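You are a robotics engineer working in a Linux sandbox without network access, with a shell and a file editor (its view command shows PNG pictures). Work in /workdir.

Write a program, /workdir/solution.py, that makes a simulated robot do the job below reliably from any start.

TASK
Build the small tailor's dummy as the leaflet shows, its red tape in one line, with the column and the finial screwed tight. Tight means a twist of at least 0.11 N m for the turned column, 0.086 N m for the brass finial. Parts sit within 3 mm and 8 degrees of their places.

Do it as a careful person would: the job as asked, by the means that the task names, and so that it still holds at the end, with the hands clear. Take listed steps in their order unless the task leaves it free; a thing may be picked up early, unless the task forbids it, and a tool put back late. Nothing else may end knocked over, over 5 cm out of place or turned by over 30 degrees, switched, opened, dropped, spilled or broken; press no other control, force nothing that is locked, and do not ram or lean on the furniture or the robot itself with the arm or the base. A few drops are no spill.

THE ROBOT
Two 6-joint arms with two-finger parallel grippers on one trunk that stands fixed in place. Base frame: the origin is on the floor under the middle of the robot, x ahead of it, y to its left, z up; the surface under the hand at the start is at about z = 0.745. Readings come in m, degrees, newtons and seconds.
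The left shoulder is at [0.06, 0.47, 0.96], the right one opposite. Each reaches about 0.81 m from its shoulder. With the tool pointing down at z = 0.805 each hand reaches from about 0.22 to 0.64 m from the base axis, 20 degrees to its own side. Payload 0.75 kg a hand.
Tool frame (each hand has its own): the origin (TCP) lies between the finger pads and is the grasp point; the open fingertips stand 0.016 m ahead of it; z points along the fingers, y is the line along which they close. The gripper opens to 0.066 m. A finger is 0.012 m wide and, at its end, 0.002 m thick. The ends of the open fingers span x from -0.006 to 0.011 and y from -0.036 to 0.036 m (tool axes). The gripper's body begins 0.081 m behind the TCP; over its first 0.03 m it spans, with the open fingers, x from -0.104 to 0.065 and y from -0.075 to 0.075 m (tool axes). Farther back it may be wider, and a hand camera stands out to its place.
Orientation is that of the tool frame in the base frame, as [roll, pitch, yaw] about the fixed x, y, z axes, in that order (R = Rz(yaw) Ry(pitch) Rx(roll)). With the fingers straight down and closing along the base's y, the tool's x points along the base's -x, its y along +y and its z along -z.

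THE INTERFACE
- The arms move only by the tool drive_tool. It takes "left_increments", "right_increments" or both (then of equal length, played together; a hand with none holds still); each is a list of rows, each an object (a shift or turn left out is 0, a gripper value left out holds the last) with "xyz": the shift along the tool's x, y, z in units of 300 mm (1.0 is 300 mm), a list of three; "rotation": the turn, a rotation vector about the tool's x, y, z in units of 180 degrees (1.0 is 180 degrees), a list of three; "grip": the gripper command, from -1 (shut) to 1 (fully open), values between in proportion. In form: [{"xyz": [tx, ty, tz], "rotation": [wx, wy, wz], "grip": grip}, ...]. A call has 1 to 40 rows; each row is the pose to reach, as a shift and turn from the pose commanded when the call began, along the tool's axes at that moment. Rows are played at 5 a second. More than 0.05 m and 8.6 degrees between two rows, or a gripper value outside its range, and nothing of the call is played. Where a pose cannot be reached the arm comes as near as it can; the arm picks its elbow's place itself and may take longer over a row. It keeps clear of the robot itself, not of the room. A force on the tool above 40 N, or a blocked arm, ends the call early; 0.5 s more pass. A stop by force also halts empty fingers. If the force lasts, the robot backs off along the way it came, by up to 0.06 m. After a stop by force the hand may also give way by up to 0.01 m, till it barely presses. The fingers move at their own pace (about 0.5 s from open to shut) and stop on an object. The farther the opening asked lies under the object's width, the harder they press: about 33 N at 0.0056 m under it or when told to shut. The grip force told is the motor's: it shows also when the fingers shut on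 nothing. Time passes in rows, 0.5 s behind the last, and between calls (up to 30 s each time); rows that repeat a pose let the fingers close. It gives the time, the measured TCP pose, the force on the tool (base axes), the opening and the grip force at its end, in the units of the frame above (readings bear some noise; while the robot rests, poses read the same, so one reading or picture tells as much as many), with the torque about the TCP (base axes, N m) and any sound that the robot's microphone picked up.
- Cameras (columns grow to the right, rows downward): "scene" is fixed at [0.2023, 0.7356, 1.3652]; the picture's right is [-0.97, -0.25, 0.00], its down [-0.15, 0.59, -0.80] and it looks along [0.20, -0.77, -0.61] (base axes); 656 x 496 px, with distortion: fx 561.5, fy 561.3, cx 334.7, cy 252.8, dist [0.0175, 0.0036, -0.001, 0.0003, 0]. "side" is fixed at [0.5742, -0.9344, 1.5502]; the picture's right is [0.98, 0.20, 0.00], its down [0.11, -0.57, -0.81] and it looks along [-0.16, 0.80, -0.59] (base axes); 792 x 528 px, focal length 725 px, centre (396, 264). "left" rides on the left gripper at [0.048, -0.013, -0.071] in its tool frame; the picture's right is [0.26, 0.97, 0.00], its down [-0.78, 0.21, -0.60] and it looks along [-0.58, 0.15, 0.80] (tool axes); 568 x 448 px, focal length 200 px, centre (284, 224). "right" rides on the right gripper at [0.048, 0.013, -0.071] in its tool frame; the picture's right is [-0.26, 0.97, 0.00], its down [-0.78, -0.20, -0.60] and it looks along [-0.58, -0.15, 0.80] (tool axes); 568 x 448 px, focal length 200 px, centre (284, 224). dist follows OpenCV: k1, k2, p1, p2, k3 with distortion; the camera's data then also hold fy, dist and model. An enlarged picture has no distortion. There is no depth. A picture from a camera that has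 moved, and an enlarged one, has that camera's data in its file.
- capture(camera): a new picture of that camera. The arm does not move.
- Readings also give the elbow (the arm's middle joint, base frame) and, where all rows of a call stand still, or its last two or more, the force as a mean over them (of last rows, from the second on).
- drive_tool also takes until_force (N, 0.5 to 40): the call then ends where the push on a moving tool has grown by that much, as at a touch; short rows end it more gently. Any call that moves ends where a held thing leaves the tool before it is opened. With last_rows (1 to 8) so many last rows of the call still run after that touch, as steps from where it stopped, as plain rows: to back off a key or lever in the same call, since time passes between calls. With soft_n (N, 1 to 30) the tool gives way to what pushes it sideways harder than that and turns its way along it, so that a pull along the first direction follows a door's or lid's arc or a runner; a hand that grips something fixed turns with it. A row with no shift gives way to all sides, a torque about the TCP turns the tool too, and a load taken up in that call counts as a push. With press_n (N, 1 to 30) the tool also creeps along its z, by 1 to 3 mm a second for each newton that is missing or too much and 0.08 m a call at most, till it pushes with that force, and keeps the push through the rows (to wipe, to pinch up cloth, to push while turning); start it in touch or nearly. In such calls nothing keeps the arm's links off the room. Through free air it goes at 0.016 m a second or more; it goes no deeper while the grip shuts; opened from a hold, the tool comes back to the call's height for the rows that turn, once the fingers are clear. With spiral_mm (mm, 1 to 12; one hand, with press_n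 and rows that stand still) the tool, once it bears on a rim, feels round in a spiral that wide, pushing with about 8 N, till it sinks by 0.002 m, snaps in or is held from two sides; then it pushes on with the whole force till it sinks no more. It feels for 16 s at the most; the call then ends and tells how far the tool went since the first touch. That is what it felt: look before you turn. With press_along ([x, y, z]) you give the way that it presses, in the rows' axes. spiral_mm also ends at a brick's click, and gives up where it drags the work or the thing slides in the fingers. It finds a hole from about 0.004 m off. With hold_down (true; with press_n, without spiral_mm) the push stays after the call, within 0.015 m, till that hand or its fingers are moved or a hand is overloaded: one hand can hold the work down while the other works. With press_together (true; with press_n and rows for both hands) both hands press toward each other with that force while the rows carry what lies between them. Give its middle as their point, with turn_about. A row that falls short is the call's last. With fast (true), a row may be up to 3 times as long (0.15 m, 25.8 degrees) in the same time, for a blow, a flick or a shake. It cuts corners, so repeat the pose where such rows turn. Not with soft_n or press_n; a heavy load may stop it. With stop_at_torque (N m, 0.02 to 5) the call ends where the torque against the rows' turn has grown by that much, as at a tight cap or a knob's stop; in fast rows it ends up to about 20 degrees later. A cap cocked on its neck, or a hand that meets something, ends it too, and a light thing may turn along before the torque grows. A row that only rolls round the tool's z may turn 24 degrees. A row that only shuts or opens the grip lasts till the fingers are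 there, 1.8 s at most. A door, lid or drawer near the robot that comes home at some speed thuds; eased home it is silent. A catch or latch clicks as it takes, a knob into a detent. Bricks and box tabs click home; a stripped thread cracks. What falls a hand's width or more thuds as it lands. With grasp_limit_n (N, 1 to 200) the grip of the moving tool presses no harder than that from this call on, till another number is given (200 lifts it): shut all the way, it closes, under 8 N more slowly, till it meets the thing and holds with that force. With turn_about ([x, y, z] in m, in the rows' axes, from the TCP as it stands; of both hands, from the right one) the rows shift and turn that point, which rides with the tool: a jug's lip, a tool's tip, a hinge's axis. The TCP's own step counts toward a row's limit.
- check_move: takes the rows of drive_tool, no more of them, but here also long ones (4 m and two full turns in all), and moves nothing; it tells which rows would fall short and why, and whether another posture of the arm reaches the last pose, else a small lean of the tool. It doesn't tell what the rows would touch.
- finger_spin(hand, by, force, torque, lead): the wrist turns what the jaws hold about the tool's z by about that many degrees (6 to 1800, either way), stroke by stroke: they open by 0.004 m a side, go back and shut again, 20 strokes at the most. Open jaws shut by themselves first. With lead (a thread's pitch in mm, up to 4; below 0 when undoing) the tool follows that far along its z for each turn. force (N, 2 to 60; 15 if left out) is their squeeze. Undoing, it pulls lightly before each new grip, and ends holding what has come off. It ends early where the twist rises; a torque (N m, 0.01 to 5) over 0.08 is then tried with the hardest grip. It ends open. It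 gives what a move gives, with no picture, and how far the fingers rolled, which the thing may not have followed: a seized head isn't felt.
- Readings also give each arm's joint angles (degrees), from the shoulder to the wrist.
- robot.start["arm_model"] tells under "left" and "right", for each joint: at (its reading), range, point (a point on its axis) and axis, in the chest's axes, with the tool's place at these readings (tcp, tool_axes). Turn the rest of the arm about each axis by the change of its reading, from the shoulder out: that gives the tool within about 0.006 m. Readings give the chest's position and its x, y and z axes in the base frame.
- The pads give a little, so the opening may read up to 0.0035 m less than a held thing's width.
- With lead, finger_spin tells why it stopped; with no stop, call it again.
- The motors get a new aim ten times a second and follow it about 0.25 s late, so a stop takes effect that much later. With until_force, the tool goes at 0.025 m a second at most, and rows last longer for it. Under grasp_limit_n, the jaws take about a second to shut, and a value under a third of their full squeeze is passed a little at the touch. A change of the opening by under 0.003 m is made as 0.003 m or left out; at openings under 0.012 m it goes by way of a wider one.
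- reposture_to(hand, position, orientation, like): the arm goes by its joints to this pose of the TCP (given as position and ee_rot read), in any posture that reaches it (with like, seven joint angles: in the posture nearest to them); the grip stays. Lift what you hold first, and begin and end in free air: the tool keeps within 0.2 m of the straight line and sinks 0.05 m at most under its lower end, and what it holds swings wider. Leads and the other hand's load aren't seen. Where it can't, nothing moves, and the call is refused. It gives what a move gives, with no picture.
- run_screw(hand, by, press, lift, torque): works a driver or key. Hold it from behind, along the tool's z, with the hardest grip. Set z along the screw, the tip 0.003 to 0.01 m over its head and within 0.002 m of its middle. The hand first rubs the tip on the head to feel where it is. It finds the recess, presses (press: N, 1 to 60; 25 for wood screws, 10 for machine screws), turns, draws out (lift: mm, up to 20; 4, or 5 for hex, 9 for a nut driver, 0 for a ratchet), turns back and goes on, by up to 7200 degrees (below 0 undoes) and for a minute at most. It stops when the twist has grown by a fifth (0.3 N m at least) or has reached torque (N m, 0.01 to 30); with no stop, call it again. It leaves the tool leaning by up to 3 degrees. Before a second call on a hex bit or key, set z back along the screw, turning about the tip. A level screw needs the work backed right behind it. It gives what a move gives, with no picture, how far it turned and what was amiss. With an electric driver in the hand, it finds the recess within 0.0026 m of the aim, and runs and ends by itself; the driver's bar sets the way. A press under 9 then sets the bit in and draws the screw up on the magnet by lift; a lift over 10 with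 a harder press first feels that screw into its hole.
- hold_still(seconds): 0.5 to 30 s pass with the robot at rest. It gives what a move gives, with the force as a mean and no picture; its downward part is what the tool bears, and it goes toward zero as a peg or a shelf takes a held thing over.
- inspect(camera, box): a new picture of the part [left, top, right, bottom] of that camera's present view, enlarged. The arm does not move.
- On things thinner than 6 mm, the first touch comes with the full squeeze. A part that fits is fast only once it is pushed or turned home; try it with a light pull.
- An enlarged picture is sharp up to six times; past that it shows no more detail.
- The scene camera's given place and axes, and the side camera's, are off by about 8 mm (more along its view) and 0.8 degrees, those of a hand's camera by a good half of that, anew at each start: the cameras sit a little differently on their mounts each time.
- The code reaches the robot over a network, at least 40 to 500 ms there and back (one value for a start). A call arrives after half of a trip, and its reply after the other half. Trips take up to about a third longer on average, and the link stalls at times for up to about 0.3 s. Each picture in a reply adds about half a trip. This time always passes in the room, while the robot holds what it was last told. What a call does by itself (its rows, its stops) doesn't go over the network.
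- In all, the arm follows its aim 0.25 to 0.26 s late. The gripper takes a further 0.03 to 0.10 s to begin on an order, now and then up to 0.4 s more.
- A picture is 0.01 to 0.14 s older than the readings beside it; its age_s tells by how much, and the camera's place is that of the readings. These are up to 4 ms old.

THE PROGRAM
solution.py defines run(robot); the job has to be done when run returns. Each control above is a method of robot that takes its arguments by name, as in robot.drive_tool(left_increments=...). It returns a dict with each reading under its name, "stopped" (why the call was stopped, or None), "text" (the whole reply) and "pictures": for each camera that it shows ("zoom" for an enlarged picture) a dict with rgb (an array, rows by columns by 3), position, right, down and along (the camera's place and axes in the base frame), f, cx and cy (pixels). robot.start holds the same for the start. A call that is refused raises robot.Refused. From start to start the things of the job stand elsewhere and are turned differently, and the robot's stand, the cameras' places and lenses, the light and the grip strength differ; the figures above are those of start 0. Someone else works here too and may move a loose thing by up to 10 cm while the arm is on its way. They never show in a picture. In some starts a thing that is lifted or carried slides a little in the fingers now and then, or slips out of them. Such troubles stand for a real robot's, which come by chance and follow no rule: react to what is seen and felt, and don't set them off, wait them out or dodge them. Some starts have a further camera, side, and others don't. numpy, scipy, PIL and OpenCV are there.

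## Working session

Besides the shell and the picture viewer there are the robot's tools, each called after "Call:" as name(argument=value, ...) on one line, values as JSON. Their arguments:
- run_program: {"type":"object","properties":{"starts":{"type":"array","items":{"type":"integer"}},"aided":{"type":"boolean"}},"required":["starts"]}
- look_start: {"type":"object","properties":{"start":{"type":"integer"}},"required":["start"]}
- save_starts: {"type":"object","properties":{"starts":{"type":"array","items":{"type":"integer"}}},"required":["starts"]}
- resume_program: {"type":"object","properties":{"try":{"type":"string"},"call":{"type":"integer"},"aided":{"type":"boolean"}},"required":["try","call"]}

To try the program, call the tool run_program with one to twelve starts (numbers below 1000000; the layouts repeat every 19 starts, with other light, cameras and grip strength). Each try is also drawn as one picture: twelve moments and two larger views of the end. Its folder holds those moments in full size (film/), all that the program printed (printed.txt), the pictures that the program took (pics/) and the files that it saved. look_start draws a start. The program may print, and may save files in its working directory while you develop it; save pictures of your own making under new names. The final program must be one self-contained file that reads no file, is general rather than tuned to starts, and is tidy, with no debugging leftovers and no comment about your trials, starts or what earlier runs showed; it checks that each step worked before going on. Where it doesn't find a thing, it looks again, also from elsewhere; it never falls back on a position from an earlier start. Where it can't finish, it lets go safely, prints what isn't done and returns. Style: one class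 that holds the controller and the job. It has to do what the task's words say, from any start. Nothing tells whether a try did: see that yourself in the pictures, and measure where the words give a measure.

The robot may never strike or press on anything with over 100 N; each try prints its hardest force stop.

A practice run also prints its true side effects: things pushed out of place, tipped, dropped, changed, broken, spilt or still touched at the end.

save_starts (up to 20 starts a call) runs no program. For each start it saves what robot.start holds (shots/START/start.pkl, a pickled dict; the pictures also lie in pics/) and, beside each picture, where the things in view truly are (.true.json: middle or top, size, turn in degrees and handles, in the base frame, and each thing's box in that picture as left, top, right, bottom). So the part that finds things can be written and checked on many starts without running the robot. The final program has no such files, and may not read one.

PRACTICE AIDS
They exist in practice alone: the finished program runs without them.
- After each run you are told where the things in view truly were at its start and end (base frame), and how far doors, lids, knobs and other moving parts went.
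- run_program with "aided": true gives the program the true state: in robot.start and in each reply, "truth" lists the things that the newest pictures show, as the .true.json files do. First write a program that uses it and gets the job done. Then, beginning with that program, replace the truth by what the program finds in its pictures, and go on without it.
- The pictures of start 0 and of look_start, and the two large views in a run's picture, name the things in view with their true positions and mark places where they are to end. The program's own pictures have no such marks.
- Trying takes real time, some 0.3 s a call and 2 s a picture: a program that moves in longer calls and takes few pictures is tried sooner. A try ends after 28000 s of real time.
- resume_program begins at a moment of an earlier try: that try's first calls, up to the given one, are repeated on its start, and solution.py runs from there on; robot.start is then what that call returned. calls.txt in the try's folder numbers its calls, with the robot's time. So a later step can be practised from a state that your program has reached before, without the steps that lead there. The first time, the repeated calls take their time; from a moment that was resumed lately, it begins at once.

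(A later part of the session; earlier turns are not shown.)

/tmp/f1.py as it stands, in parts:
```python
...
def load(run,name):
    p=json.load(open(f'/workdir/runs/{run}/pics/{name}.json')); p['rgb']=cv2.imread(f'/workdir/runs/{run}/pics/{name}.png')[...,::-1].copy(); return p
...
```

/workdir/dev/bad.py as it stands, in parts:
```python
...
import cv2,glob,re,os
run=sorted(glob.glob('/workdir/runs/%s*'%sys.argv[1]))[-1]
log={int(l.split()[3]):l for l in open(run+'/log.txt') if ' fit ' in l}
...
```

```bash
cd /workdir/runs; for s in 18 20 21; do awk '{print $4,$5,$6}' 034_start$s/calls.txt | sort | uniq -c | sort -rn | head; cat 034_start$s/printed.txt; ls 034_start$s/pics | wc -l; ls 034_start$s/pics | tail -3; done; grep -l "left the tool" */log.txt | head -30
```

```text
    555 drive_tool  
    506 inspect  
     57 reposture_to  
     36 hold_still  
Trouble: the left arm was stopped: stopped in row 5 (left hand): the held thing left the tool; the commanded pose is now the measured one.
The dummy is built.
1020
996_zoom.png
997_zoom.json
997_zoom.png
    552 drive_tool  
    441 inspect  
     59 reposture_to  
     42 hold_still  
Trouble: the right arm was stopped: stopped in row 7 (right hand): the held thing left the tool; the commanded pose is now the measured one.
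The dummy is built.
890
984_zoom.png
985_zoom.json
985_zoom.png
    647 drive_tool  
    462 inspect  
     75 reposture_to  
     45 hold_still  
Trouble: the left arm was stopped: stopped in row 6 (left hand): the held thing left the tool; the commanded pose is now the measured one.
The dummy is built.
932
998_zoom.png
999_zoom.json
999_zoom.png
030_start7/log.txt
031_start14/log.txt
031_start16/log.txt
031_start8/log.txt
033_start12/log.txt
```

```bash
cd /workdir/runs; cat > /workdir/dev/seq.py <<'E'
import sys,json,os,glob
d=sys.argv[1]; out=[]
for l in open(d+'/calls.txt'):
    n,t,_,c=l.split()[:4]
    if c=='reposture_to': out.append('\n%s t%s R'%(n,t))
    elif c=='inspect':
        f=d+'/pics/%03d_zoom.json'%int(n)
        p=json.load(open(f))['position'] if os.path.exists(f) else None
        out.append('?' if p is None else 's' if p[2]>1.3 else 'h')
    else: out.append({'drive_tool':'D','hold_still':'.'}.get(c,c))
print(''.join(out))
E
python3 /workdir/dev/seq.py 034_start18 | cut -c1-150; cat 034_start18/pics/996_zoom.json; grep -h -B4 -A3 "left the tool" 030_start7/log.txt | cut -c1-200
```

```text
1 t0.9 RDhDh
6 t5.0 RD?D?hssss?sssssss?ssssssssssssssssssssss
47 t21.8 RDD
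50 t28.3 RDD?????hhhh?hhhhhhhsssssssssss
81 t37.5 RDDshs????hhhssssss
100 t45.6 RDDsshs????hhhhhss?
119 t53.5 RD
121 t56.0 RDDDshs????????hhhhhhhhhh
146 t67.1 RDDsssssshs
157 t73.9 RDD?hhhhs
166 t80.6 RDD
169 t85.2 RDD??hDhhsDDDDDD??hs
189 t102.7 RDDD
193 t108.9 RDD???D??hDDDDDD???
212 t126.1 RDD?hss?hss?DDDD??hss
233 t144.1 RDDDD
238 t153.6 RDDsshDs??DDDhss
254 t167.7 RD
256 t174.6 RDDDD?????hssDhss?DDDDDDD????DDDhhsDDDDDDDDDDDDDDDDDDDDDDDDDD?hsDDDDDDDDDDDDDDDDDDDDDDDDDD???DDDDDDDDDDDDDDDDDDDDDDDDDDDDD???DDDDDDDDDDDDDD
429 t369.3 RDDDD
434 t378.2 RD???D???DDD???
449 t392.9 RD
451 t397.3 RDDD?????hhsDhhssDDDDDDD?hss??hss
484 t421.6 RDDD
488 t429.5 RD???D??hDDDhhs
503 t442.3 RD
505 t444.8 RDDD?????D
515 t460.7 RDDhssDhssDDDDD???
533 t478.7 RDD
536 t486.6 RDDDD??hss????D??sDDDDDD??hss?h
567 t510.0 RDDD
571 t518.4 RD??hDs??DDDD??h
587 t534.1 RD
589 t539.5 RDDDDs?hhs???D???hDDDDDD??????hss
622 t565.1 RDDDD
627 t573.5 RD??hDs??DDDDDDDssh
646 t590.3 RD
648 t594.3 RDDDDs???????DhsshDDDDDDD????hss?
681 t625.5 RDDDD
686 t634.0 RDD???Dss?DDD???
702 t649.6 RDD
705 t657.6 RDDDD?hhss??D????DDDDDDsss?????
736 t682.6 RDDDD
741 t691.3 RDDss?D?hsDDD???
757 t705.1 RDD
760 t710.2 RDDDDhss?hhssD????DDDDDDDss???????
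794 t742.6 RDDDD
799 t751.4 RDDs??DhssDDD?????hhss
821 t766.2 RDD
824 t774.8 RDDDDs?????D??hDDDDDDDDDDD?????hss
858 t803.9 RDDDD
863 t812.5 RD?hsDhssDDD???
878 t824.7 RDD
881 t834.2 RDDDDhhs?hhs?????D????DDDDDDhss?DD
915 t864.2 RDD??hss?Dss???hDDDDDDD???DDDDDDDDDDDDDDDDDDDDDDDDhhsDDDDDDDDDDDDDDDDDDDDDD...DDDDDDD???DDDDDDDDDDDDDDD...DDDDDDDDD???DD...DDDDDDDDDDDDDDDD
1148 t1135.3 RDD
1151 t1140.8 RDDD
{"position": [-0.0134, 0.8304, 1.4345], "right": [-0.8432, -0.5376, 0.0], "down": [-0.3708, 0.5816, -0.7241], "along": [0.3893, -0.6105, -0.6897], "f": 3488.9, "cx": 272.5, "cy": 1226.1, "age_s": 0.05}[173 t167]      fit 110 left foot n 62 share 0.97 sur 0.3 foot(1.6,0.3,-0.1,0,0.1)
[174 t167]      fit 111 scene foot n 77 share 0.78 sur 0.3 foot(1.6,0.2,-0.1,0,0.1)
[175 t167]      fit 112 side foot n 78 share 0.82 sur 0.2 foot(1.7,0.3,-0.1,0,0.1)
[177 t172] held gap 7.1 foot(1.7,0.3,-0.1,0,0.1) foot [0.493, 0.039, 0.76] yaw 11.0 tilt 0
[178 t172] STOPPED stopped in row 24 (left hand): the held thing left the tool; the commanded pose is now the measured one
[178 t177] recover Trouble('the left arm was stopped: stopped in row 24 (left hand): the held thing left the tool; the commanded pose is now the measured one') creep:1090 < slide_foot:1577 < place_foo
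[178 t177] forget foot(-8.7,18,4.3,0,0.5) put_back
[186 t187]      fit 113 scene foot n 77 share 0.89 sur 0.1 foot(1,3,-0.1,0,0)
[186 t187]      fit 114 scene foot n 77 share 0.89 sur 0.1 foot(1,3,-0.1,0,0)
```

```bash
cd /workdir/runs; ls 034_start18/pics | sed 's/_.*//' | sort -un | head -40 | tr '\n' ' '; sed -i "s#f=d+'/pics/%03d_zoom.json'%int(n)#f=d+'/pics/%03d_zoom.json'%(int(n)+int(sys.argv[2]))#" /workdir/dev/seq.py; for s in 20 21; do python3 /workdir/dev/seq.py 034_start$s 0 | cut -c1-110; done
```

```text
000 003 005 009 011 012 013 014 015 017 018 019 020 021 022 023 025 026 027 028 029 030 031 032 033 034 035 036 037 038 039 040 041 042 043 044 045 046 047 048 
1 t1.1 RDhD?
6 t8.0 RD?D??hssss?ssss?ssss?ssssss?sss
38 t44.8 RD
40 t49.5 RDDDs?????
50 t63.6 RDDhhhh
57 t73.0 RDD????h
65 t83.0 RD
67 t86.3 RDDD?h?hhh
77 t100.5 RDD??????
86 t111.1 RDDhh?s???
96 t123.5 RDD
99 t129.2 RDDs??D??hDDDDDD????
119 t163.2 RDDD
123 t171.8 RDD??hDs??DDDDDhss
141 t196.3 RDD???DDDDhss?
155 t217.5 RDDD
159 t227.0 RDD???Dss?DDDDDs??
177 t255.8 RDDD?ssDDDD????hD
194 t290.4 RDDhssD???DDD?s?
210 t317.4 RD
212 t324.9 RDDDs?????hsDss??DDDDDD?hssDDDhssDDDDDDDDD...DDDDDDDDDDDDDD??hDDDDDDDDDDDDDDDDDDDDDDDDD???DDDDDDDDD
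390 t609.0 RDDD
394 t618.6 RD???D???DDD???
409 t640.1 RD
411 t644.7 RDDD????????D????DDDDDDDDs???????
444 t685.9 RDDD
448 t695.3 RDs??DhssDDD???
463 t718.6 RDD
466 t729.8 RDDDss?hhss???D????DDDDDDDDs??????hss?hss
507 t778.4 RDDD
511 t787.3 RDs??D???DDDshs
526 t810.8 RD
528 t816.0 RDDDhhss????D????DDDDDDDDshhsss???
562 t864.3 RDDD
566 t872.6 RDs?DssDDDhs
578 t892.2 RD
580 t895.9 RDD??hhsD
589 t914.6 RDDs?hDssDDDD??
604 t937.1 RDD
607 t944.5 RDDDhhsss??D???DDDDDDDDDDDD????sssss
643 t997.6 RDDDD
648 t1008.9 RDDhs?D???DDDDDDD??h
668 t1040.9 RDDD
672 t1057.2 RDDDhs?????D????DDDDDDDhhsss???
703 t1098.0 RDDD
707 t1107.7 RDDs?hDs??DDD???
723 t1131.8 RDD
726 t1138.2 RDDD????hsshDss?hDDDDDDDDDDDhsshhsss?
763 t1186.9 RDDD
767 t1196.2 RDDssDhsDDD?hss
782 t1218.1 RDD
785 t1225.5 RDDDhh?sshhDs?hDDDDD????????
813 t1261.7 RDDD
817 t1271.5 RDhssD???DDD?hs?hs
835 t1294.7 RDD
838 t1303.7 RDDDs???????hhDshhDDDDDD???DD
867 t1346.0 RDshhss?D?????hDDDDDD???DDDDDDDDDDDDDDDDDDDD...DDDDD???DDDDDDDDDDDDDDDDDDDDDDDDDDDDDhssDDDDDDDDDDD
1088 t1704.7 RDD
1091 t1712.1 RDDD

1 t0.9 RDhDh
6 t5.2 RD?D?hssss?ssssss?ssssssss
32 t21.6 RD
34 t25.5 RDD????hhh
44 t31.6 RDDhs??
51 t37.5 RDDhhs???
60 t43.5 RD
62 t46.0 RDDDs????
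71 t54.6 RDDhhhhs
79 t60.3 RDD?hhhhs?
89 t67.4 RDD
92 t71.7 RDDh?hDs??DDDDDDhss?
112 t93.7 RDDD
116 t101.8 RDD???DhssDDD???
132 t115.5 RD??hDDDDss??
145 t130.2 RDD
148 t136.5 RDDDDhss
156 t146.3 RDDD
160 t154.1 RDDDs?
166 t162.1 RDD
169 t168.2 RDDD??h
176 t175.6 RDD
179 t181.1 RDDDD???
187 t190.6 RDDD
191 t198.1 RDDD???
198 t206.2 RDD
201 t212.6 RDDD???
208 t220.6 RDD
211 t226.8 RDDDD???
219 t236.9 RDDD
223 t244.8 RDDD??D
230 t253.7 RD??hDs??DDDDDD?hs
248 t269.1 RDD???DDDDhs???
263 t283.8 RDDDD
268 t293.3 RDD???D??hDDDDDDDss?
288 t311.9 RD
290 t318.7 RDDDss??????D??hsDDDDDDDDDDDD?hssDDD???DDDDDDDD...DDDDDDD...D...DDDDDDDDDDDDD???DDDDDDDDDDDDDDDDDDD
488 t552.8 RDDD
492 t560.7 RD???D???DDDD???
508 t575.8 RD
510 t579.5 RDDDD??????????hhsshhDss??DDDDDDD?hss?????
552 t606.7 RDDD
556 t613.0 RD???DhhsDDDsshh
572 t629.5 RDD
575 t638.0 RDD?hhss?????D??hhDDDDDDDDDDDDDhss?hss?
614 t678.0 RDDDD
619 t687.5 RD???D??hDDDssh
634 t700.1 RDD
637 t707.4 RDDDD????????D????DDDDDDsss??????
670 t732.6 RDDD
674 t740.3 RDss?D?hsDDDDD???
691 t758.0 RD
693 t761.2 RDDDhhss?D
703 t775.9 RDDD???D?hhDDDhss
720 t793.3 RDD
723 t798.5 RDDDhss??hssD????DDDDDDDDDDDsss?????h
760 t829.8 RDDD
764 t838.1 RDD??DhsDDDDDDD?h
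781 t856.2 RDD
784 t862.2 RDDD?hhss??D????DDDDDDDDDhsss????
817 t895.3 RDDD
821 t903.5 RD?hsD???DDDDDD???
839 t920.7 RD
841 t926.8 RDDDDhss?hhsD???DDDDDDDDDDDDsss????
876 t964.6 RDDDD
881 t974.2 RDssD??DDDDss
894 t989.6 RDD
897 t1001.1 RDDD?hhshhssDhhs?DDDDDDDDDDDhhshhss?
933 t1030.1 RDDD
937 t1038.1 RDDhs?Ds??DDDDD???
955 t1054.5 RDD
958 t1063.1 RDDDDhss?hhss????D????DDDDDDDDDD????DD
996 t1096.9 RDhss?hsD?????hDDDDDDDDDDDhssDDDDDDDDDDDDDDDDDDDDDDDDDDDD???DDDDDDDDDDDDDDDDDDDDDDD??hDDDDDDDDDDDD
1223 t1361.8 RDD
1226 t1368.8 RDDD
```

```bash
cd /workdir/runs; for r in 031_start8 031_start14 031_start16 033_start12; do echo == $r; grep -v -e ' fit ' -e ' twist ' $r/log.txt | grep -e ' take ' -e STOPPED -e 'check_hold' | awk '/ take /{t=$0; c=""} /check_hold/{c=$0} /STOPPED/{print substr(t,1,110); print "     " substr(c,1,160); print "     " substr($0,1,70)}'; done; echo; for r in 029* 030* 031*; do grep -h ' take ' $r/log.txt | awk -v r=$r '{split($6,a,"("); printf "%s:%s%s ", substr(a[1],1,3), substr($4,1,1), $5} END{print " <" r}'; done
```

```text
== 031_start8
[109 t135] take left 30 column(-0.9,1.2,-0.2,0.8,0) column [0.524, 0.152, 0.761] yaw -125.0 tilt 93
     [127 t166] check_hold column(1.2,0.8,-1.5,-11.2,2.3) -> column(-0.2,0.4,-1,-10.9,1.3) moved (-0.3,-0.1,-0,-1.1,0.2,-0) gap 8.4
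     [129 t168] STOPPED stopped in row 5 (left hand): the held thing left t
== 031_start14
[307 t350] take left 0 column(-6.3,3.3,-0,0,0.1) column [0.257, 0.017, 0.785] yaw -115.0 tilt 0
     [326 t370] check_hold column(-6.8,3.5,-0.2,0,-0.7) -> column(-5.6,4,-0.7,0,0.2) moved (-0.6,-0.2,0.4,-0,0,0) gap 27.9
     [328 t371] STOPPED stopped in row 5 (left hand): the held thing left t
[471 t519] take right -30 column(-6.8,4.4,-0.4,94.8,-0.4) column [0.256, -0.005, 0.761] yaw 179.0 tilt 93
     [487 t534] check_hold column(-6.9,4,0.7,94.1,-0.7) -> column(-6.3,4.1,-0.3,94.7,-0.3) moved (0.9,-0.4,-0.1,0.3,0.8,0) gap 8.5
     [489 t536] STOPPED stopped in row 27 (right hand): the held thing left
[703 t800] take left 0 collar(-7.3,3.8,0,0,0.1) collar [0.548, 0.392, 0.75] yaw -133.0 tilt 0
     [723 t830] check_hold collar(-6.3,3.6,-0,0,0.7) -> collar(-7.5,3.8,0.2,0,2.1) moved (-0.3,0.2,-0.1,-0.8,1.3,0) gap 42.1
     [725 t831] STOPPED stopped in row 3 (left hand): the held thing left t
== 031_start16
[174 t178] take left -54 chest(0.3,2.4,0.5,0,0) chest [0.376, -0.154, 0.768] yaw -95.0 tilt 0
     [200 t206] check_hold chest(-1.9,2.6,6.6,0.4,-3.9) -> chest(-0.4,2.6,0.5,0.3,0.2) moved (3.5,0.3,-6.5,0.2,-4,0.1) gap 11.8
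     [201 t206] STOPPED stopped in row 4 (left hand): the held thing left t
[834 t889] take left 0 finial(-0.6,2.4,0.5,0,0) finial [0.372, 0.586, 0.759] yaw -141.0 tilt 0
     [857 t915] check_hold finial(-0.1,2.1,-0.1,0,0.3) -> finial(0,2,-0.1,0,0.9) moved (0.3,-0.2,-0.1,-0.7,-0.6,0) gap 22.9
     [859 t916] STOPPED stopped in row 15 (left hand): the held thing left 
== 033_start12
[521 t447] take left -15 finial(-1.1,3,0.5,0,0) finial [0.585, 0.213, 0.759] yaw 63.0 tilt 0
     
     [535 t498] STOPPED stopped in row 6 (left hand): the held thing left t
[714 t614] take left 0 waist(-1.5,2.3,-0,0.5,0) waist [0.422, 0.53, 0.77] yaw -78.0 tilt 0
     [730 t653] check_hold waist(-0.9,2,0.4,-0.3,0.2) -> waist(-1.6,1.7,0.3,-0.4,0.5) moved (0.4,-0.4,0.3,0.6,-0,-0.1) gap 11.9
     [732 t654] STOPPED stopped in row 4 (left hand): the held thing left t
[1161 t990] take left 0 collar(-1.5,1.2,0,0,0) collar [0.386, 0.402, 0.75] yaw 94.0 tilt 0
     [1177 t1053] check_hold collar(-1,0.9,-0.2,0,-0.3) -> collar(-0.5,1.3,0.3,0,2.2) moved (0.6,0.3,0.3,-0.9,1.3,-0) gap 42.5
     [1179 t1054] STOPPED stopped in row 7 (left hand): the held thing left

col:l-15 col:l0 col:l-54 nec:r-42 col:l0 col:l0 hip:l-15 wai:l0 che:l-30 sho:l0 nec:l0 dis:l15 fin:l0  <029_start3
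foo:l0 foo:l0 col:l-30 fin:l0 col:l0 col:l0 hip:l0 wai:l0 che:l-30 sho:l0 sho:l0 nec:l-30 dis:l15 fin:l0  <030_start11
col:r-30 col:r0 col:r-30 col:l0 col:l0 hip:r-42 wai:l0 che:l0 sho:l0 nec:l-15 dis:l0 fin:l0 fin:l42 fin:l0 fin:l0 fin:l0  <030_start13
col:r-42 dis:l0 foo:r-30 foo:r-30 foo:l0 col:l0 col:l0 hip:r-30  <030_start14
col:l-30 col:l0 col:l-15 hip:r-30 wai:l0 che:l-15 sho:l0 nec:l0 dis:l0 fin:l0  <030_start5
col:l0 foo:l-15 col:l-42 col:l42 che:r-15 fin:l30 fin:l30 fin:l30  <030_start7
col:l30 col:l0 col:l15 hip:l-30  <030_start8
col:r42 col:r-30 col:r-30 dis:l0 foo:r-30 foo:l0 col:l0 col:l30 col:r0 col:r-30 col:l0 col:l0  <031_start14
foo:l0 col:l30 fin:l0 col:l0 col:l0 hip:l42 wai:l0 che:l0 sho:l0 nec:l0 dis:l15 fin:l0 fin:l0  <031_start15
col:l0 foo:l0 col:l-30 che:l-54 col:l0 col:l0 hip:l0 wai:l0 che:l0 sho:l-15 nec:l15 dis:l0 fin:l0  <031_start16
col:l30 nec:l-30 fin:l-15 col:l0 col:l-15 hip:r-30 wai:l0 che:r-30 sho:l-15 nec:l0 dis:l0 fin:l0  <031_start17
col:l0 foo:l-15 col:l-42 che:r-15 fin:l30 col:l0 col:l0 hip:r-42 wai:l0 che:l0 sho:l0 nec:l15 dis:l0 fin:l0  <031_start7
col:l30  <031_start8
```

```bash
cd /workdir/runs; for r in 030_start8 030_start14; do grep -v -e ' fit ' -e ' twist ' $r/log.txt | tail -14 | cut -c1-210; echo; done; grep -h -e check_hold 029*/log.txt 030*/log.txt 031*/log.txt | grep -e 'hip' -e chest | cut -c1-170 | head -70
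```

```text
[471 t671] misfit hip aside 2.1 above -0.2 lean 0.5 turn 0.0 hip(2.9,-4.4,-0.4,-0.5,0.5) hip [0.263, 0.229, 0.86] yaw -106.0 tilt 0 [[-1.2, 0.9, 5.3]]
[471 t671] misfit hip aside 2.1 above -0.2 lean 0.5 turn 0.0 hip(2.9,-4.4,-0.4,-0.5,0.5) hip [0.263, 0.229, 0.86] yaw -106.0 tilt 0 [[-1.2, 0.9, 5.3]]
[471 t671] misfit hip aside 2.1 above -0.2 lean 0.5 turn 0.0 hip(2.9,-4.4,-0.4,-0.5,0.5) hip [0.263, 0.229, 0.86] yaw -106.0 tilt 0 [[-1.2, 0.9, 5.3]]
[479 t675] recover Trouble('the collar is not where it was') look_at_top:1622 < verify:1754 < add:1783 < build:1799
[487 t694] ADD hip
[487 t694] misfit hip aside 0.0 above 0.0 lean 0.1 turn 0.0 hip(2.5,-2.6,-0.2,-0.5,0.1) hip [0.263, 0.229, 0.86] yaw -106.0 tilt 0 []
[491 t694] recover Trouble('the collar is not where it was') look_at_top:1622 < verify:1754 < add:1766 < build:1799
[493 t694] ADD hip
[493 t694] misfit hip aside 0.0 above 0.0 lean 0.3 turn 0.0 hip(0.4,-5.9,-0.2,-0.5,0.3) hip [0.263, 0.229, 0.86] yaw -106.0 tilt 0 []
[497 t694] recover Trouble('the collar is not where it was') look_at_top:1622 < verify:1754 < add:1766 < build:1799
[499 t694] ADD hip
[499 t694] misfit hip aside 0.0 above 0.0 lean 0.8 turn 0.0 hip(-0.1,-6.2,-0.2,-0.5,0.8) hip [0.263, 0.229, 0.86] yaw -106.0 tilt 0 []
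[503 t694] recover Trouble('the collar is not where it was') look_at_top:1622 < verify:1754 < add:1766 < build:1799
[503 t694] end cpu 58 hip -106 wai -83 che 19 sho -20 nec 88

[597 t690] misfit hip aside 1.2 above 8.8 lean 0.3 turn 0.0 hip(0.3,3.9,-1.2,-0.1,0.3) hip [0.354, 0.124, 0.87] yaw -116.0 tilt 0 [[0.0, -0.4, 2.3]]
[598 t692] creep right 1 (0.6,0.5,11.7) -> (0.5,0.5,2.5) [0.6, 0.1, 0.2]
[598 t692] misfit hip aside 0.9 above -0.5 lean 0.3 turn 0.0 hip(1,3.9,-0.5,-0.2,0.3) hip [0.353, 0.124, 0.86] yaw -116.0 tilt 0 [[0.6, 0.1, 0.2]]
[598 t692] misfit hip aside 0.9 above -0.5 lean 0.3 turn 0.0 hip(1,3.9,-0.5,-0.2,0.3) hip [0.353, 0.124, 0.86] yaw -116.0 tilt 0 [[0.6, 0.1, 0.2]]
[598 t692] misfit hip aside 0.9 above -0.5 lean 0.3 turn 0.0 hip(1,3.9,-0.5,-0.2,0.3) hip [0.353, 0.124, 0.86] yaw -116.0 tilt 0 [[0.6, 0.1, 0.2]]
[606 t696] recover Trouble('the collar is not where it was') look_at_top:1622 < verify:1754 < add:1783 < build:1799
[614 t710] ADD hip
[614 t710] misfit hip aside 0.0 above 0.0 lean 0.2 turn 0.0 hip(1,3.6,-0,-0.2,0.2) hip [0.353, 0.124, 0.86] yaw -116.0 tilt 0 []
[620 t710] recover Trouble('the collar is not where it was') look_at_top:1622 < verify:1754 < add:1766 < build:1799
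[622 t710] ADD hip
[622 t710] misfit hip aside 0.0 above 0.0 lean 0.2 turn 0.0 hip(0.5,3.3,-0,-0.2,0.2) hip [0.353, 0.124, 0.86] yaw -116.0 tilt 0 []
[628 t710] recover Trouble('the collar is not where it was') look_at_top:1622 < verify:1754 < add:1766 < build:1799
[628 t710] EXC RuntimeError('enough') build:107 < run:1832 < job:67 < launch:114
[628 t710] end cpu 51 hip -116 wai 2 che -4 sho -52 nec -51

[593 t743] check_hold hip(9,-1.1,-0.2,-0,0.3) -> hip(9.8,-0.2,-0.6,-0.1,0.3) moved (0.8,-0.4,0.2,-0.1,0,-0.1) gap 12.2
[609 t761] check_hold hip(10.7,0.6,-0.4,-0.1,-0.5) -> hip(10.8,1.7,-0.4,-0.1,-0.5) moved (-0.1,-0,-0,-0,-0.1,-0) gap 12.2
[614 t768] check_hold hip(9.6,1,0.1,-0.2,0.2) -> hip(10.7,1.6,0,-0.1,0.1) moved (0.2,0.1,-0.3,-0,-0,0.2) gap 12.2
[706 t887] check_hold chest(7.7,2.3,-0.9,-0.4,0.2) -> chest(7.7,1,-0.2,-0.4,0.3) moved (2.1,-0.3,0.7,-0.4,0,0) gap 12.2
[721 t906] check_hold chest(11.2,1.8,0.6,-0.1,0.5) -> chest(11,1.7,0.4,0.1,0.3) moved (0.3,0,-0.2,0.1,-0.1,0.2) gap 12.2
[726 t912] check_hold chest(10,0.6,-0.4,-0.1,0.3) -> chest(11.1,2.4,0.3,-0.1,0.5) moved (0.3,0.1,-0.2,-0,-0,0) gap 12.2
[511 t788] check_hold hip(-2.8,-1.7,0.4,0.4,-0.4) -> hip(-3.1,-1.2,-0.6,0.3,0.6) moved (0.5,-0.1,0.2,-0.1,0,-0) gap 12.2
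[528 t806] check_hold hip(-1.9,-2.8,0.9,-0.6,0.2) -> hip(-2.4,-1.8,-0.1,-0.6,0.2) moved (0.2,-0.3,-0.9,-0.1,-0,0) gap 12.2
[533 t817] check_hold hip(-2.6,-1.4,0.1,0.3,0.3) -> hip(-2.4,-1.7,0.1,0.3,0.4) moved (0.1,-0,-0.1,-0,0,-0) gap 12.2
[632 t980] check_hold chest(-3.7,-1.1,0.6,0.5,0.3) -> chest(-3.2,-1,-0.3,0.3,0.4) moved (-0.2,0.6,0.7,-0.3,0,-0.2) gap 23.0
[648 t1001] check_hold chest(-2.3,-1.7,0.6,-0.4,-0.5) -> chest(-2.1,-1.4,0.2,-0.3,-0.4) moved (-0.1,0.2,-0.3,0.1,0,0) gap 23.0
[653 t1011] check_hold chest(-1.2,-1.3,0,0.3,0.1) -> chest(-2.2,-1.5,-0.1,0.3,0.2) moved (0,-0.1,-0.1,-0,0,-0) gap 23.0
[504 t604] check_hold hip(-3,0.9,-0,0.2,0) -> hip(-2.6,0.3,-0.3,0.1,0.3) moved (0.6,0,-0.8,-0.2,-0.3,-0) gap 12.3
[520 t619] check_hold hip(-3.6,-0.5,0.4,-0.3,0.4) -> hip(-3.7,0.8,-0.7,-0.1,0.3) moved (-0.8,-0,-0.7,-0.2,0,0.2) gap 12.3
[525 t624] check_hold hip(-3.6,0.5,-0.9,0.1,0.1) -> hip(-4.4,0.5,-0.2,0.1,0.1) moved (0.3,0,0.2,0,-0,0) gap 12.3
[646 t791] check_hold chest(-3.7,1.5,0.3,0.3,0.2) -> chest(-3.9,1.2,-0.3,0.5,0.4) moved (0.4,0.3,-0.1,-0.2,-0.1,0.1) gap 12.0
[660 t806] check_hold chest(-3.3,0.3,-0.3,-0.2,0.2) -> chest(-3.8,0.8,-0.4,0.1,0.2) moved (0,0.1,-0.1,0.3,0.1,0.1) gap 12.0
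[665 t812] check_hold chest(-3.9,0.1,-0.4,-0.1,0.2) -> chest(-4,0.7,0.5,-0,0.1) moved (-0.1,-0.1,-0.1,0,0,0) gap 12.0
[549 t622] check_hold hip(3,5.4,-0.4,0.6,0.2) -> hip(2.2,5.3,0.1,0.6,0.5) moved (0.3,0.5,0.1,0.4,-0.1,-0) gap 12.2
[563 t636] check_hold hip(1.5,6.2,-1.7,0.8,-0) -> hip(-1.2,3.7,-0.8,0.7,0.2) moved (1.1,-0.4,0.8,-0.1,-0.2,-0.1) gap 12.1
[568 t640] check_hold hip(1.1,4.6,-0.9,0.1,0.4) -> hip(-0.7,4.2,-0.8,0.4,0.3) moved (0.1,-0,-0.1,-0.1,-0.1,0) gap 12.1
[587 t672] check_hold hip(1.1,4.7,2.4,-0.1,-0.3) -> hip(-0,4.3,-0.7,0.3,-0.6) moved (1.2,0.1,-3.5,-0.2,-1.1,0.3) gap 12.0
[592 t675] check_hold hip(0.3,4.3,-0.9,0.7,0.4) -> hip(0.2,4.4,-0.7,0.8,0.3) moved (0.4,-0.4,-0.5,-0.1,-0.3,-0) gap 12.0
[427 t514] check_hold hip(5.5,1.6,-0.3,-0.2,0.2) -> hip(5.3,1.3,-1.1,-0.3,0.3) moved (0.7,-0.3,-0.7,-0,-0.3,-0.1) gap 12.1
[445 t531] check_hold hip(3.6,2.3,-0.2,0.4,0.4) -> hip(4.1,2.3,-0.4,0.7,0.5) moved (-0.1,-0.2,-0.1,-0.5,0.1,0.4) gap 12.1
[450 t537] check_hold hip(4.6,1.4,-0.8,0.2,0.2) -> hip(4.2,2,0.4,0.1,0.2) moved (-0,-0,-0.1,-0,-0,-0) gap 12.1
[548 t653] check_hold chest(5.7,2.3,-0.4,0.2,-0.7) -> chest(5.7,1.8,0.2,0,0.2) moved (0,0.4,0.6,0.9,0.1,-0.2) gap 12.1
[562 t669] check_hold chest(4.5,1.7,0,0,0.4) -> chest(4.5,2.2,-0.1,0.3,0.2) moved (-0,-0.1,-0,-0.2,-0,0.3) gap 12.1
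[567 t675] check_hold chest(4.4,2.5,-0.2,-0.2,0.2) -> chest(4.7,2.6,0,-0.1,0.3) moved (-0,-0.1,-0,-0,0,0) gap 12.1
[272 t302] check_hold chest(4,3.6,0.4,-0,0.4) -> chest(4,2.9,-0.4,-0.1,0.5) moved (-0.5,-0.3,0.3,0.2,-0,-0) gap 23.0
[278 t309] check_hold chest(3.9,2.3,-0.9,-0,0.4) -> chest(3.5,1.1,-1,-0.2,-0.5) moved (0.1,0.1,0.2,-0.3,-0,-0.2) gap 23.0
[439 t619] check_hold hip(2.8,-2.5,-0.1,-0.5,0.4) -> hip(1.3,-2.8,-0.9,-0.4,0.2) moved (0.9,-0,0.3,0.2,-0.1,0.1) gap 12.2
[456 t638] check_hold hip(2.1,-3.5,0,-0,0.2) -> hip(2.1,-3.5,-0,-0.2,0.3) moved (0.2,-0.1,-0.1,0.1,-0.1,-0.2) gap 12.2
[461 t645] check_hold hip(2.3,-4.4,-0.1,-0.3,0.3) -> hip(2.4,-3.8,0.1,-0.5,0.3) moved (0.2,-0.1,-0.2,0,0,-0.1) gap 12.2
[462 t546] check_hold hip(-0.5,-0.9,0.2,-0.3,-0.4) -> hip(-0.1,-0.9,-0.1,-0.3,0.8) moved (-0.7,0.5,0.8,0.2,-0.3,-0) gap 12.2
[479 t564] check_hold hip(1.2,-0.1,0.4,-0.1,-0.4) -> hip(0.3,0.1,0.5,-0,-0.2) moved (-0.2,0.1,-0.2,0.4,0.3,0.1) gap 12.2
[484 t570] check_hold hip(1.2,-0.1,0.3,0.4,0.1) -> hip(0.6,-1,-0.3,0.5,0.3) moved (-0.1,0,-0.3,-0,0,0.1) gap 12.2
[576 t681] check_hold chest(-0.2,0.3,0.2,0.5,0.3) -> chest(-0.1,-0.7,-0.1,0.3,0.5) moved (-0.3,-0.8,0.6,0.3,0.1,-0.3) gap 12.2
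[591 t700] check_hold chest(1.6,-0.8,0.1,-0.2,0.2) -> chest(0.9,-0.3,0.3,-0.1,0.4) moved (-0,-0.3,0.2,-0.2,0.4,0.1) gap 12.2
[596 t705] check_hold chest(1.2,-0.6,0.2,-0.5,0.2) -> chest(1.1,-0.8,-0.2,-0.4,0.4) moved (-0.1,0,-0.1,0,0.1,0.1) gap 12.2
[191 t198] check_hold chest(-0.2,2.7,0.5,0.4,-0.1) -> chest(-0.3,2.6,0.4,0.5,0.1) moved (0.9,0.1,0.6,-0.1,0.1,0.3) gap 12.0
[200 t206] check_hold chest(-1.9,2.6,6.6,0.4,-3.9) -> chest(-0.4,2.6,0.5,0.3,0.2) moved (3.5,0.3,-6.5,0.2,-4,0.1) gap 11.8
[499 t537] check_hold hip(-0.4,1.9,-0.1,0.4,0.2) -> hip(-0.3,1.7,-0.2,0.3,0.2) moved (-0.7,0.2,-0.1,0.1,0,-0) gap 12.2
[516 t554] check_hold hip(0.4,2,0,-0.1,0) -> hip(0.2,1.8,-0.6,0.1,0.1) moved (0.2,-0.2,0.2,-0,0.1,0.2) gap 12.2
[521 t558] check_hold hip(-0.6,2.4,-0.8,-0.2,0.3) -> hip(-0.5,2.1,0.3,-0.3,0.3) moved (-0,0,-0.1,-0,0,-0) gap 12.2
[616 t661] check_hold chest(-0.1,2.5,0.2,-0,0.2) -> chest(-0,2.7,0.3,0.2,0.3) moved (-0.1,0.1,-0.1,-0.2,0.1,0.2) gap 12.0
[630 t676] check_hold chest(-0.4,1.9,-0.3,-0.3,0.1) -> chest(0.5,2.2,-0.4,-0.3,0) moved (0.1,-0.1,-0.1,0,-0.1,0) gap 12.0
[635 t680] check_hold chest(-0.1,1.7,-0.7,-0.2,0.2) -> chest(0.4,1.9,0.4,-0.2,0.2) moved (0.1,-0,-0,0,-0,0) gap 12.0
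[496 t573] check_hold hip(0.4,-2.9,-0.7,-0,-0.7) -> hip(-0.7,-3.3,-0.1,-0.2,-0.2) moved (0.5,0.6,-0.2,0.6,-0.1,-0.2) gap 12.3
[512 t587] check_hold hip(0.4,-4,-1.4,-0.3,-0.6) -> hip(-0.9,-3,-0.3,-0.2,-0.4) moved (0.3,-0.2,0.2,-0.2,-0.1,0.1) gap 12.3
[517 t592] check_hold hip(-0.4,-3.8,-1.4,0.5,0.2) -> hip(-1.3,-3.7,-0.4,0.5,0.2) moved (0.3,-0.1,0.3,-0,-0,-0) gap 12.3
[615 t713] check_hold chest(-1.5,-3.7,-0.1,0.4,0.3) -> chest(-1,-3.7,0.1,0.2,0.3) moved (-0.4,-0.4,-0.6,-0.1,-0,-0.2) gap 11.9
[630 t728] check_hold chest(-1.2,-4.1,-0.3,0.3,-0.6) -> chest(-1,-3.4,-0.6,0.3,-0.5) moved (-0.4,-0,-0.4,-0.3,0,-0) gap 11.9
[635 t734] check_hold chest(-0.3,-3.9,-1,0.6,0.3) -> chest(-0.9,-3.6,-0.4,0.6,0.2) moved (0.2,0.1,0.1,-0,0,-0) gap 11.9
[193 t236] check_hold chest(1.7,-0.8,-0.2,-0.2,0.2) -> chest(2.2,-1,-0.7,-0.2,0.4) moved (-0.1,-0.1,0.2,0.2,-0.2,0.1) gap 23.0
[199 t243] check_hold chest(2.3,-0.8,-0.5,0,0.1) -> chest(2.3,-1.3,-0.2,-0.2,0.3) moved (0.1,-0,-0,-0.3,0,-0.2) gap 23.0
[530 t685] check_hold hip(1.8,-0.6,-0.2,0.3,0.1) -> hip(2.2,-0.9,-0.8,0,0.4) moved (-0.5,0.4,0.6,0.3,-0.1,-0.1) gap 12.0
[546 t701] check_hold hip(1,0.6,-0.5,0.1,0.1) -> hip(1.5,-0.6,-0.8,0.7,0.4) moved (0.1,-0.1,0.2,-0.4,0.1,0.7) gap 12.0
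[551 t708] check_hold hip(1.7,-0.8,-0.3,0.6,-0.1) -> hip(1.8,-0.9,-0.8,0.6,-0.1) moved (-0.2,-0,-0.2,0.1,-0.1,0.1) gap 12.0
[651 t844] check_hold chest(1.7,-0.1,0.1,-0.1,-0.6) -> chest(2,0.1,-0.3,-0.2,-0.3) moved (-0.1,0.3,0.4,-0.4,-0,0) gap 12.0
[664 t861] check_hold chest(0.6,0.4,0.6,-0.3,0.3) -> chest(1.1,0.4,-0.1,-0,0.3) moved (-0.3,-0.1,-0.7,-0.1,0.1,0.3) gap 12.0
[669 t867] check_hold chest(1.6,0.5,-0.3,0.6,0.2) -> chest(1.7,0.4,0.2,0.6,0.1) moved (-0.1,-0.2,-0.2,-0,0,0) gap 12.0
```

```bash
cd /workdir/runs; cat /workdir/mont.py | head -20; python3 - <<'E'
import glob,cv2,numpy as np,json,os
rows=[]
for s,a,b in((18,494,522),(20,571,597),(21,681,708)):
    fs=[f for f in sorted(glob.glob(f'034_start{s}/pics/*_zoom.png'),key=lambda f:int(os.path.basename(f).split('_')[0])) if a<=int(os.path.basename(f).split('_')[0])<=b]
    print(s,[os.path.basename(f)[:3] for f in fs])
    ims=[cv2.putText(cv2.resize(cv2.imread(f),(240,180)),os.path.basename(f)[:3],(3,15),0,.5,(0,255,255),1) for f in fs[:14]]
    ims+=[np.zeros((180,240,3),np.uint8)]*(14-len(ims))
    rows+=[np.hstack(ims[:7]),np.hstack(ims[7:])]
cv2.imwrite('/workdir/v/slips.png',np.vstack(rows))
E
```

```text
import pickle, numpy as np, cv2, json
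ims=[]
for i in range(19):
    s=pickle.load(open(f'shots/{i}/start.pkl','rb'))
    p=s['pictures']
    print(i,list(p),p['scene']['rgb'].shape,np.round(p['scene']['position'],2),p['scene']['f'],p['left']['f'],p['left']['rgb'].shape, s['chest position'], p['side']['position'] if 'side' in p else '')
    im=cv2.resize(p['scene']['rgb'],(492,372))
    cv2.putText(im,str(i),(5,25),0,0.8,(255,0,0),2)
    ims.append(im)
ims.append(ims[0]*0)
for k in range(2):
    sub=ims[k*12:(k+1)*12]
    rows=[np.hstack(sub[j:j+4]) for j in range(0,len(sub),4)]
    cv2.imwrite(f'v/m{k}.png',np.vstack(rows)[...,::-1])
for i in range(19):
    t=json.load(open(f'shots/{i}/pics/000_scene.true.json'))
    print(i)
    for o in t['things']: print('   ',o['name'],o['centre'],o['size'],o['yaw'],o['tilt'],o['foot_top_z'])
18 ['496', '497', '498', '499', '500', '501', '502', '503', '505', '506', '507', '508', '517', '518', '519', '520', '521', '522']
20 ['571', '572', '576', '577', '578', '585', '586', '587', '588', '589', '590', '591', '592', '594', '595', '596', '597']
21 ['681', '682', '683', '693', '694', '695', '696', '697', '698', '699', '700', '702', '703', '704', '705']
```

View /workdir/v/slips.png

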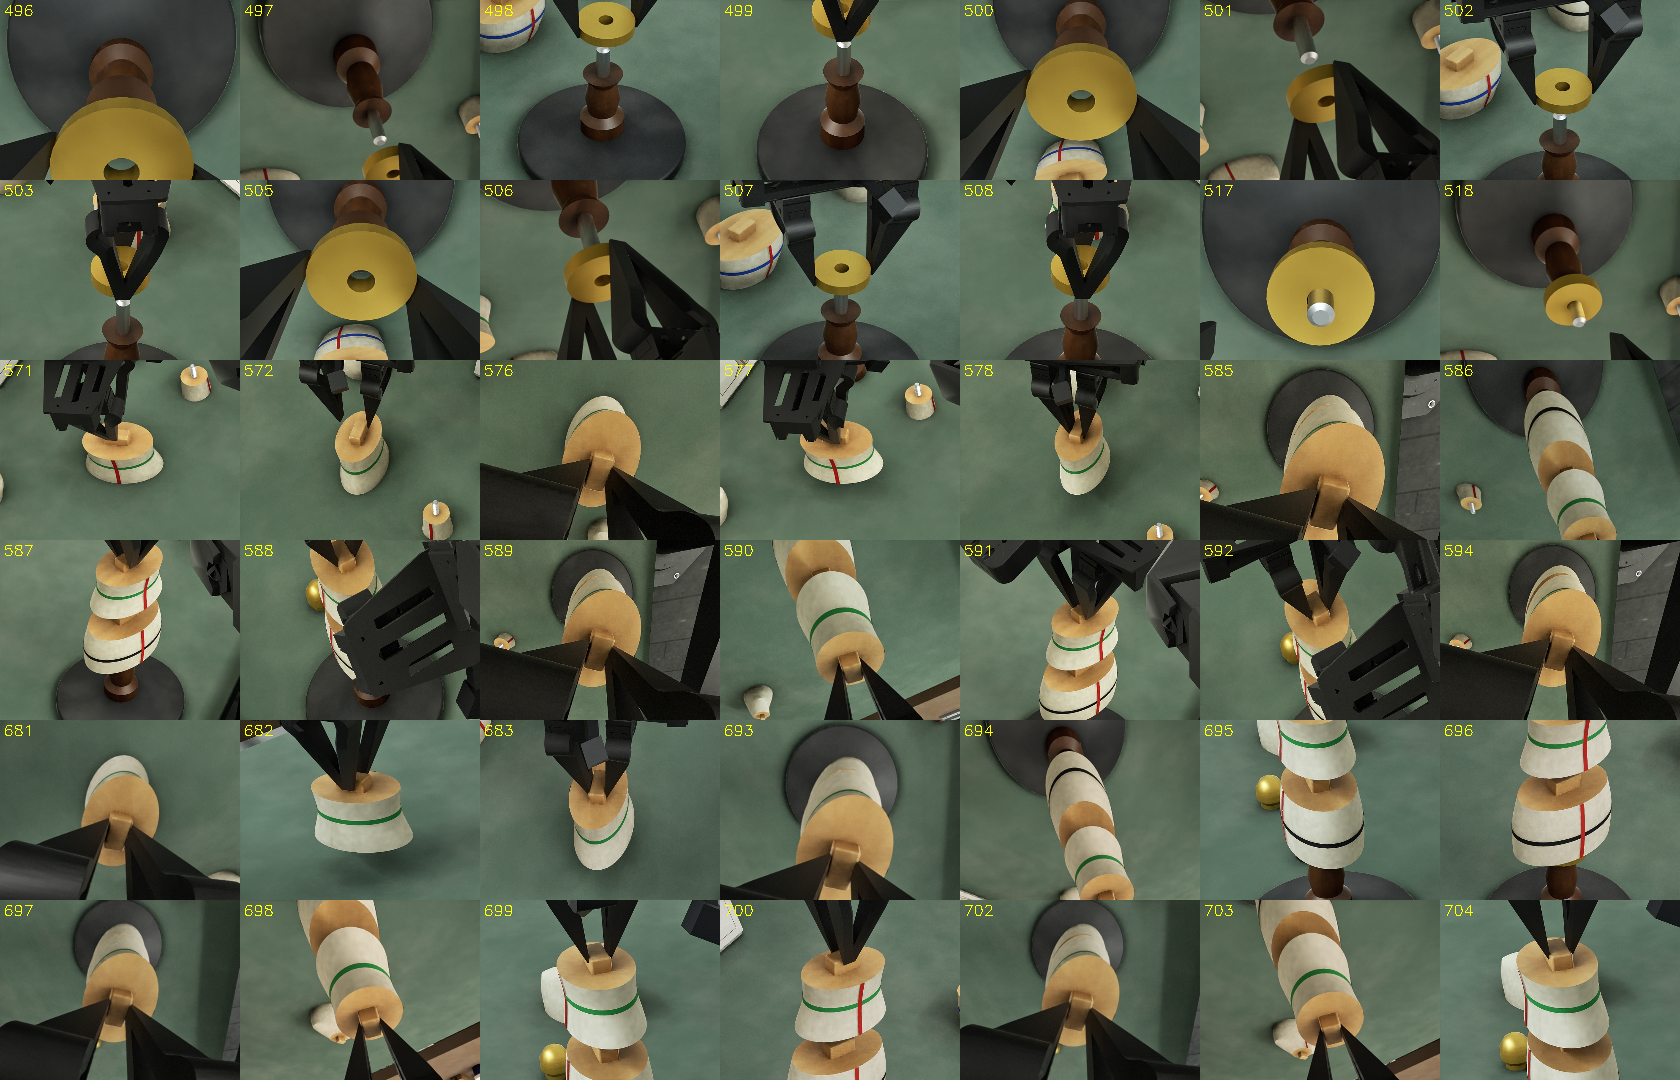

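```bash
cd /workdir/runs; cat > /workdir/dev/pics.py <<'E'
"""pics.py RUN from to [RUN from to ...]: montage of the pictures of these calls"""
import glob,cv2,numpy as np,os,sys
rows=[]; A=sys.argv[1:]
for d,a,b in zip(A[::3],map(int,A[1::3]),map(int,A[2::3])):
    d=sorted(glob.glob('/workdir/runs/'+d+'*'))[0]
    fs=sorted(glob.glob(d+'/pics/*_zoom.png'),key=lambda f:int(os.path.basename(f).split('_')[0]))
    cs=[int(l.split()[0]) for l in open(d+'/calls.txt') if 'inspect' in l]
    ims=[cv2.putText(cv2.resize(cv2.imread(f),(240,180)),'%d'%c,(3,15),0,.5,(0,255,255),1) for f,c in zip(fs,cs) if a<=c<=b]
    ims+=[np.zeros((180,240,3),np.uint8)]*(-len(ims)%7)
    rows+=[np.hstack(ims[i:i+7]) for i in range(0,len(ims),7)]
cv2.imwrite('/workdir/v/pics.png',np.vstack(rows))
E
python3 /workdir/dev/pics.py 034_start18 499 520 034_start20 575 594 034_start21 687 709
```

```text
(no output)
```

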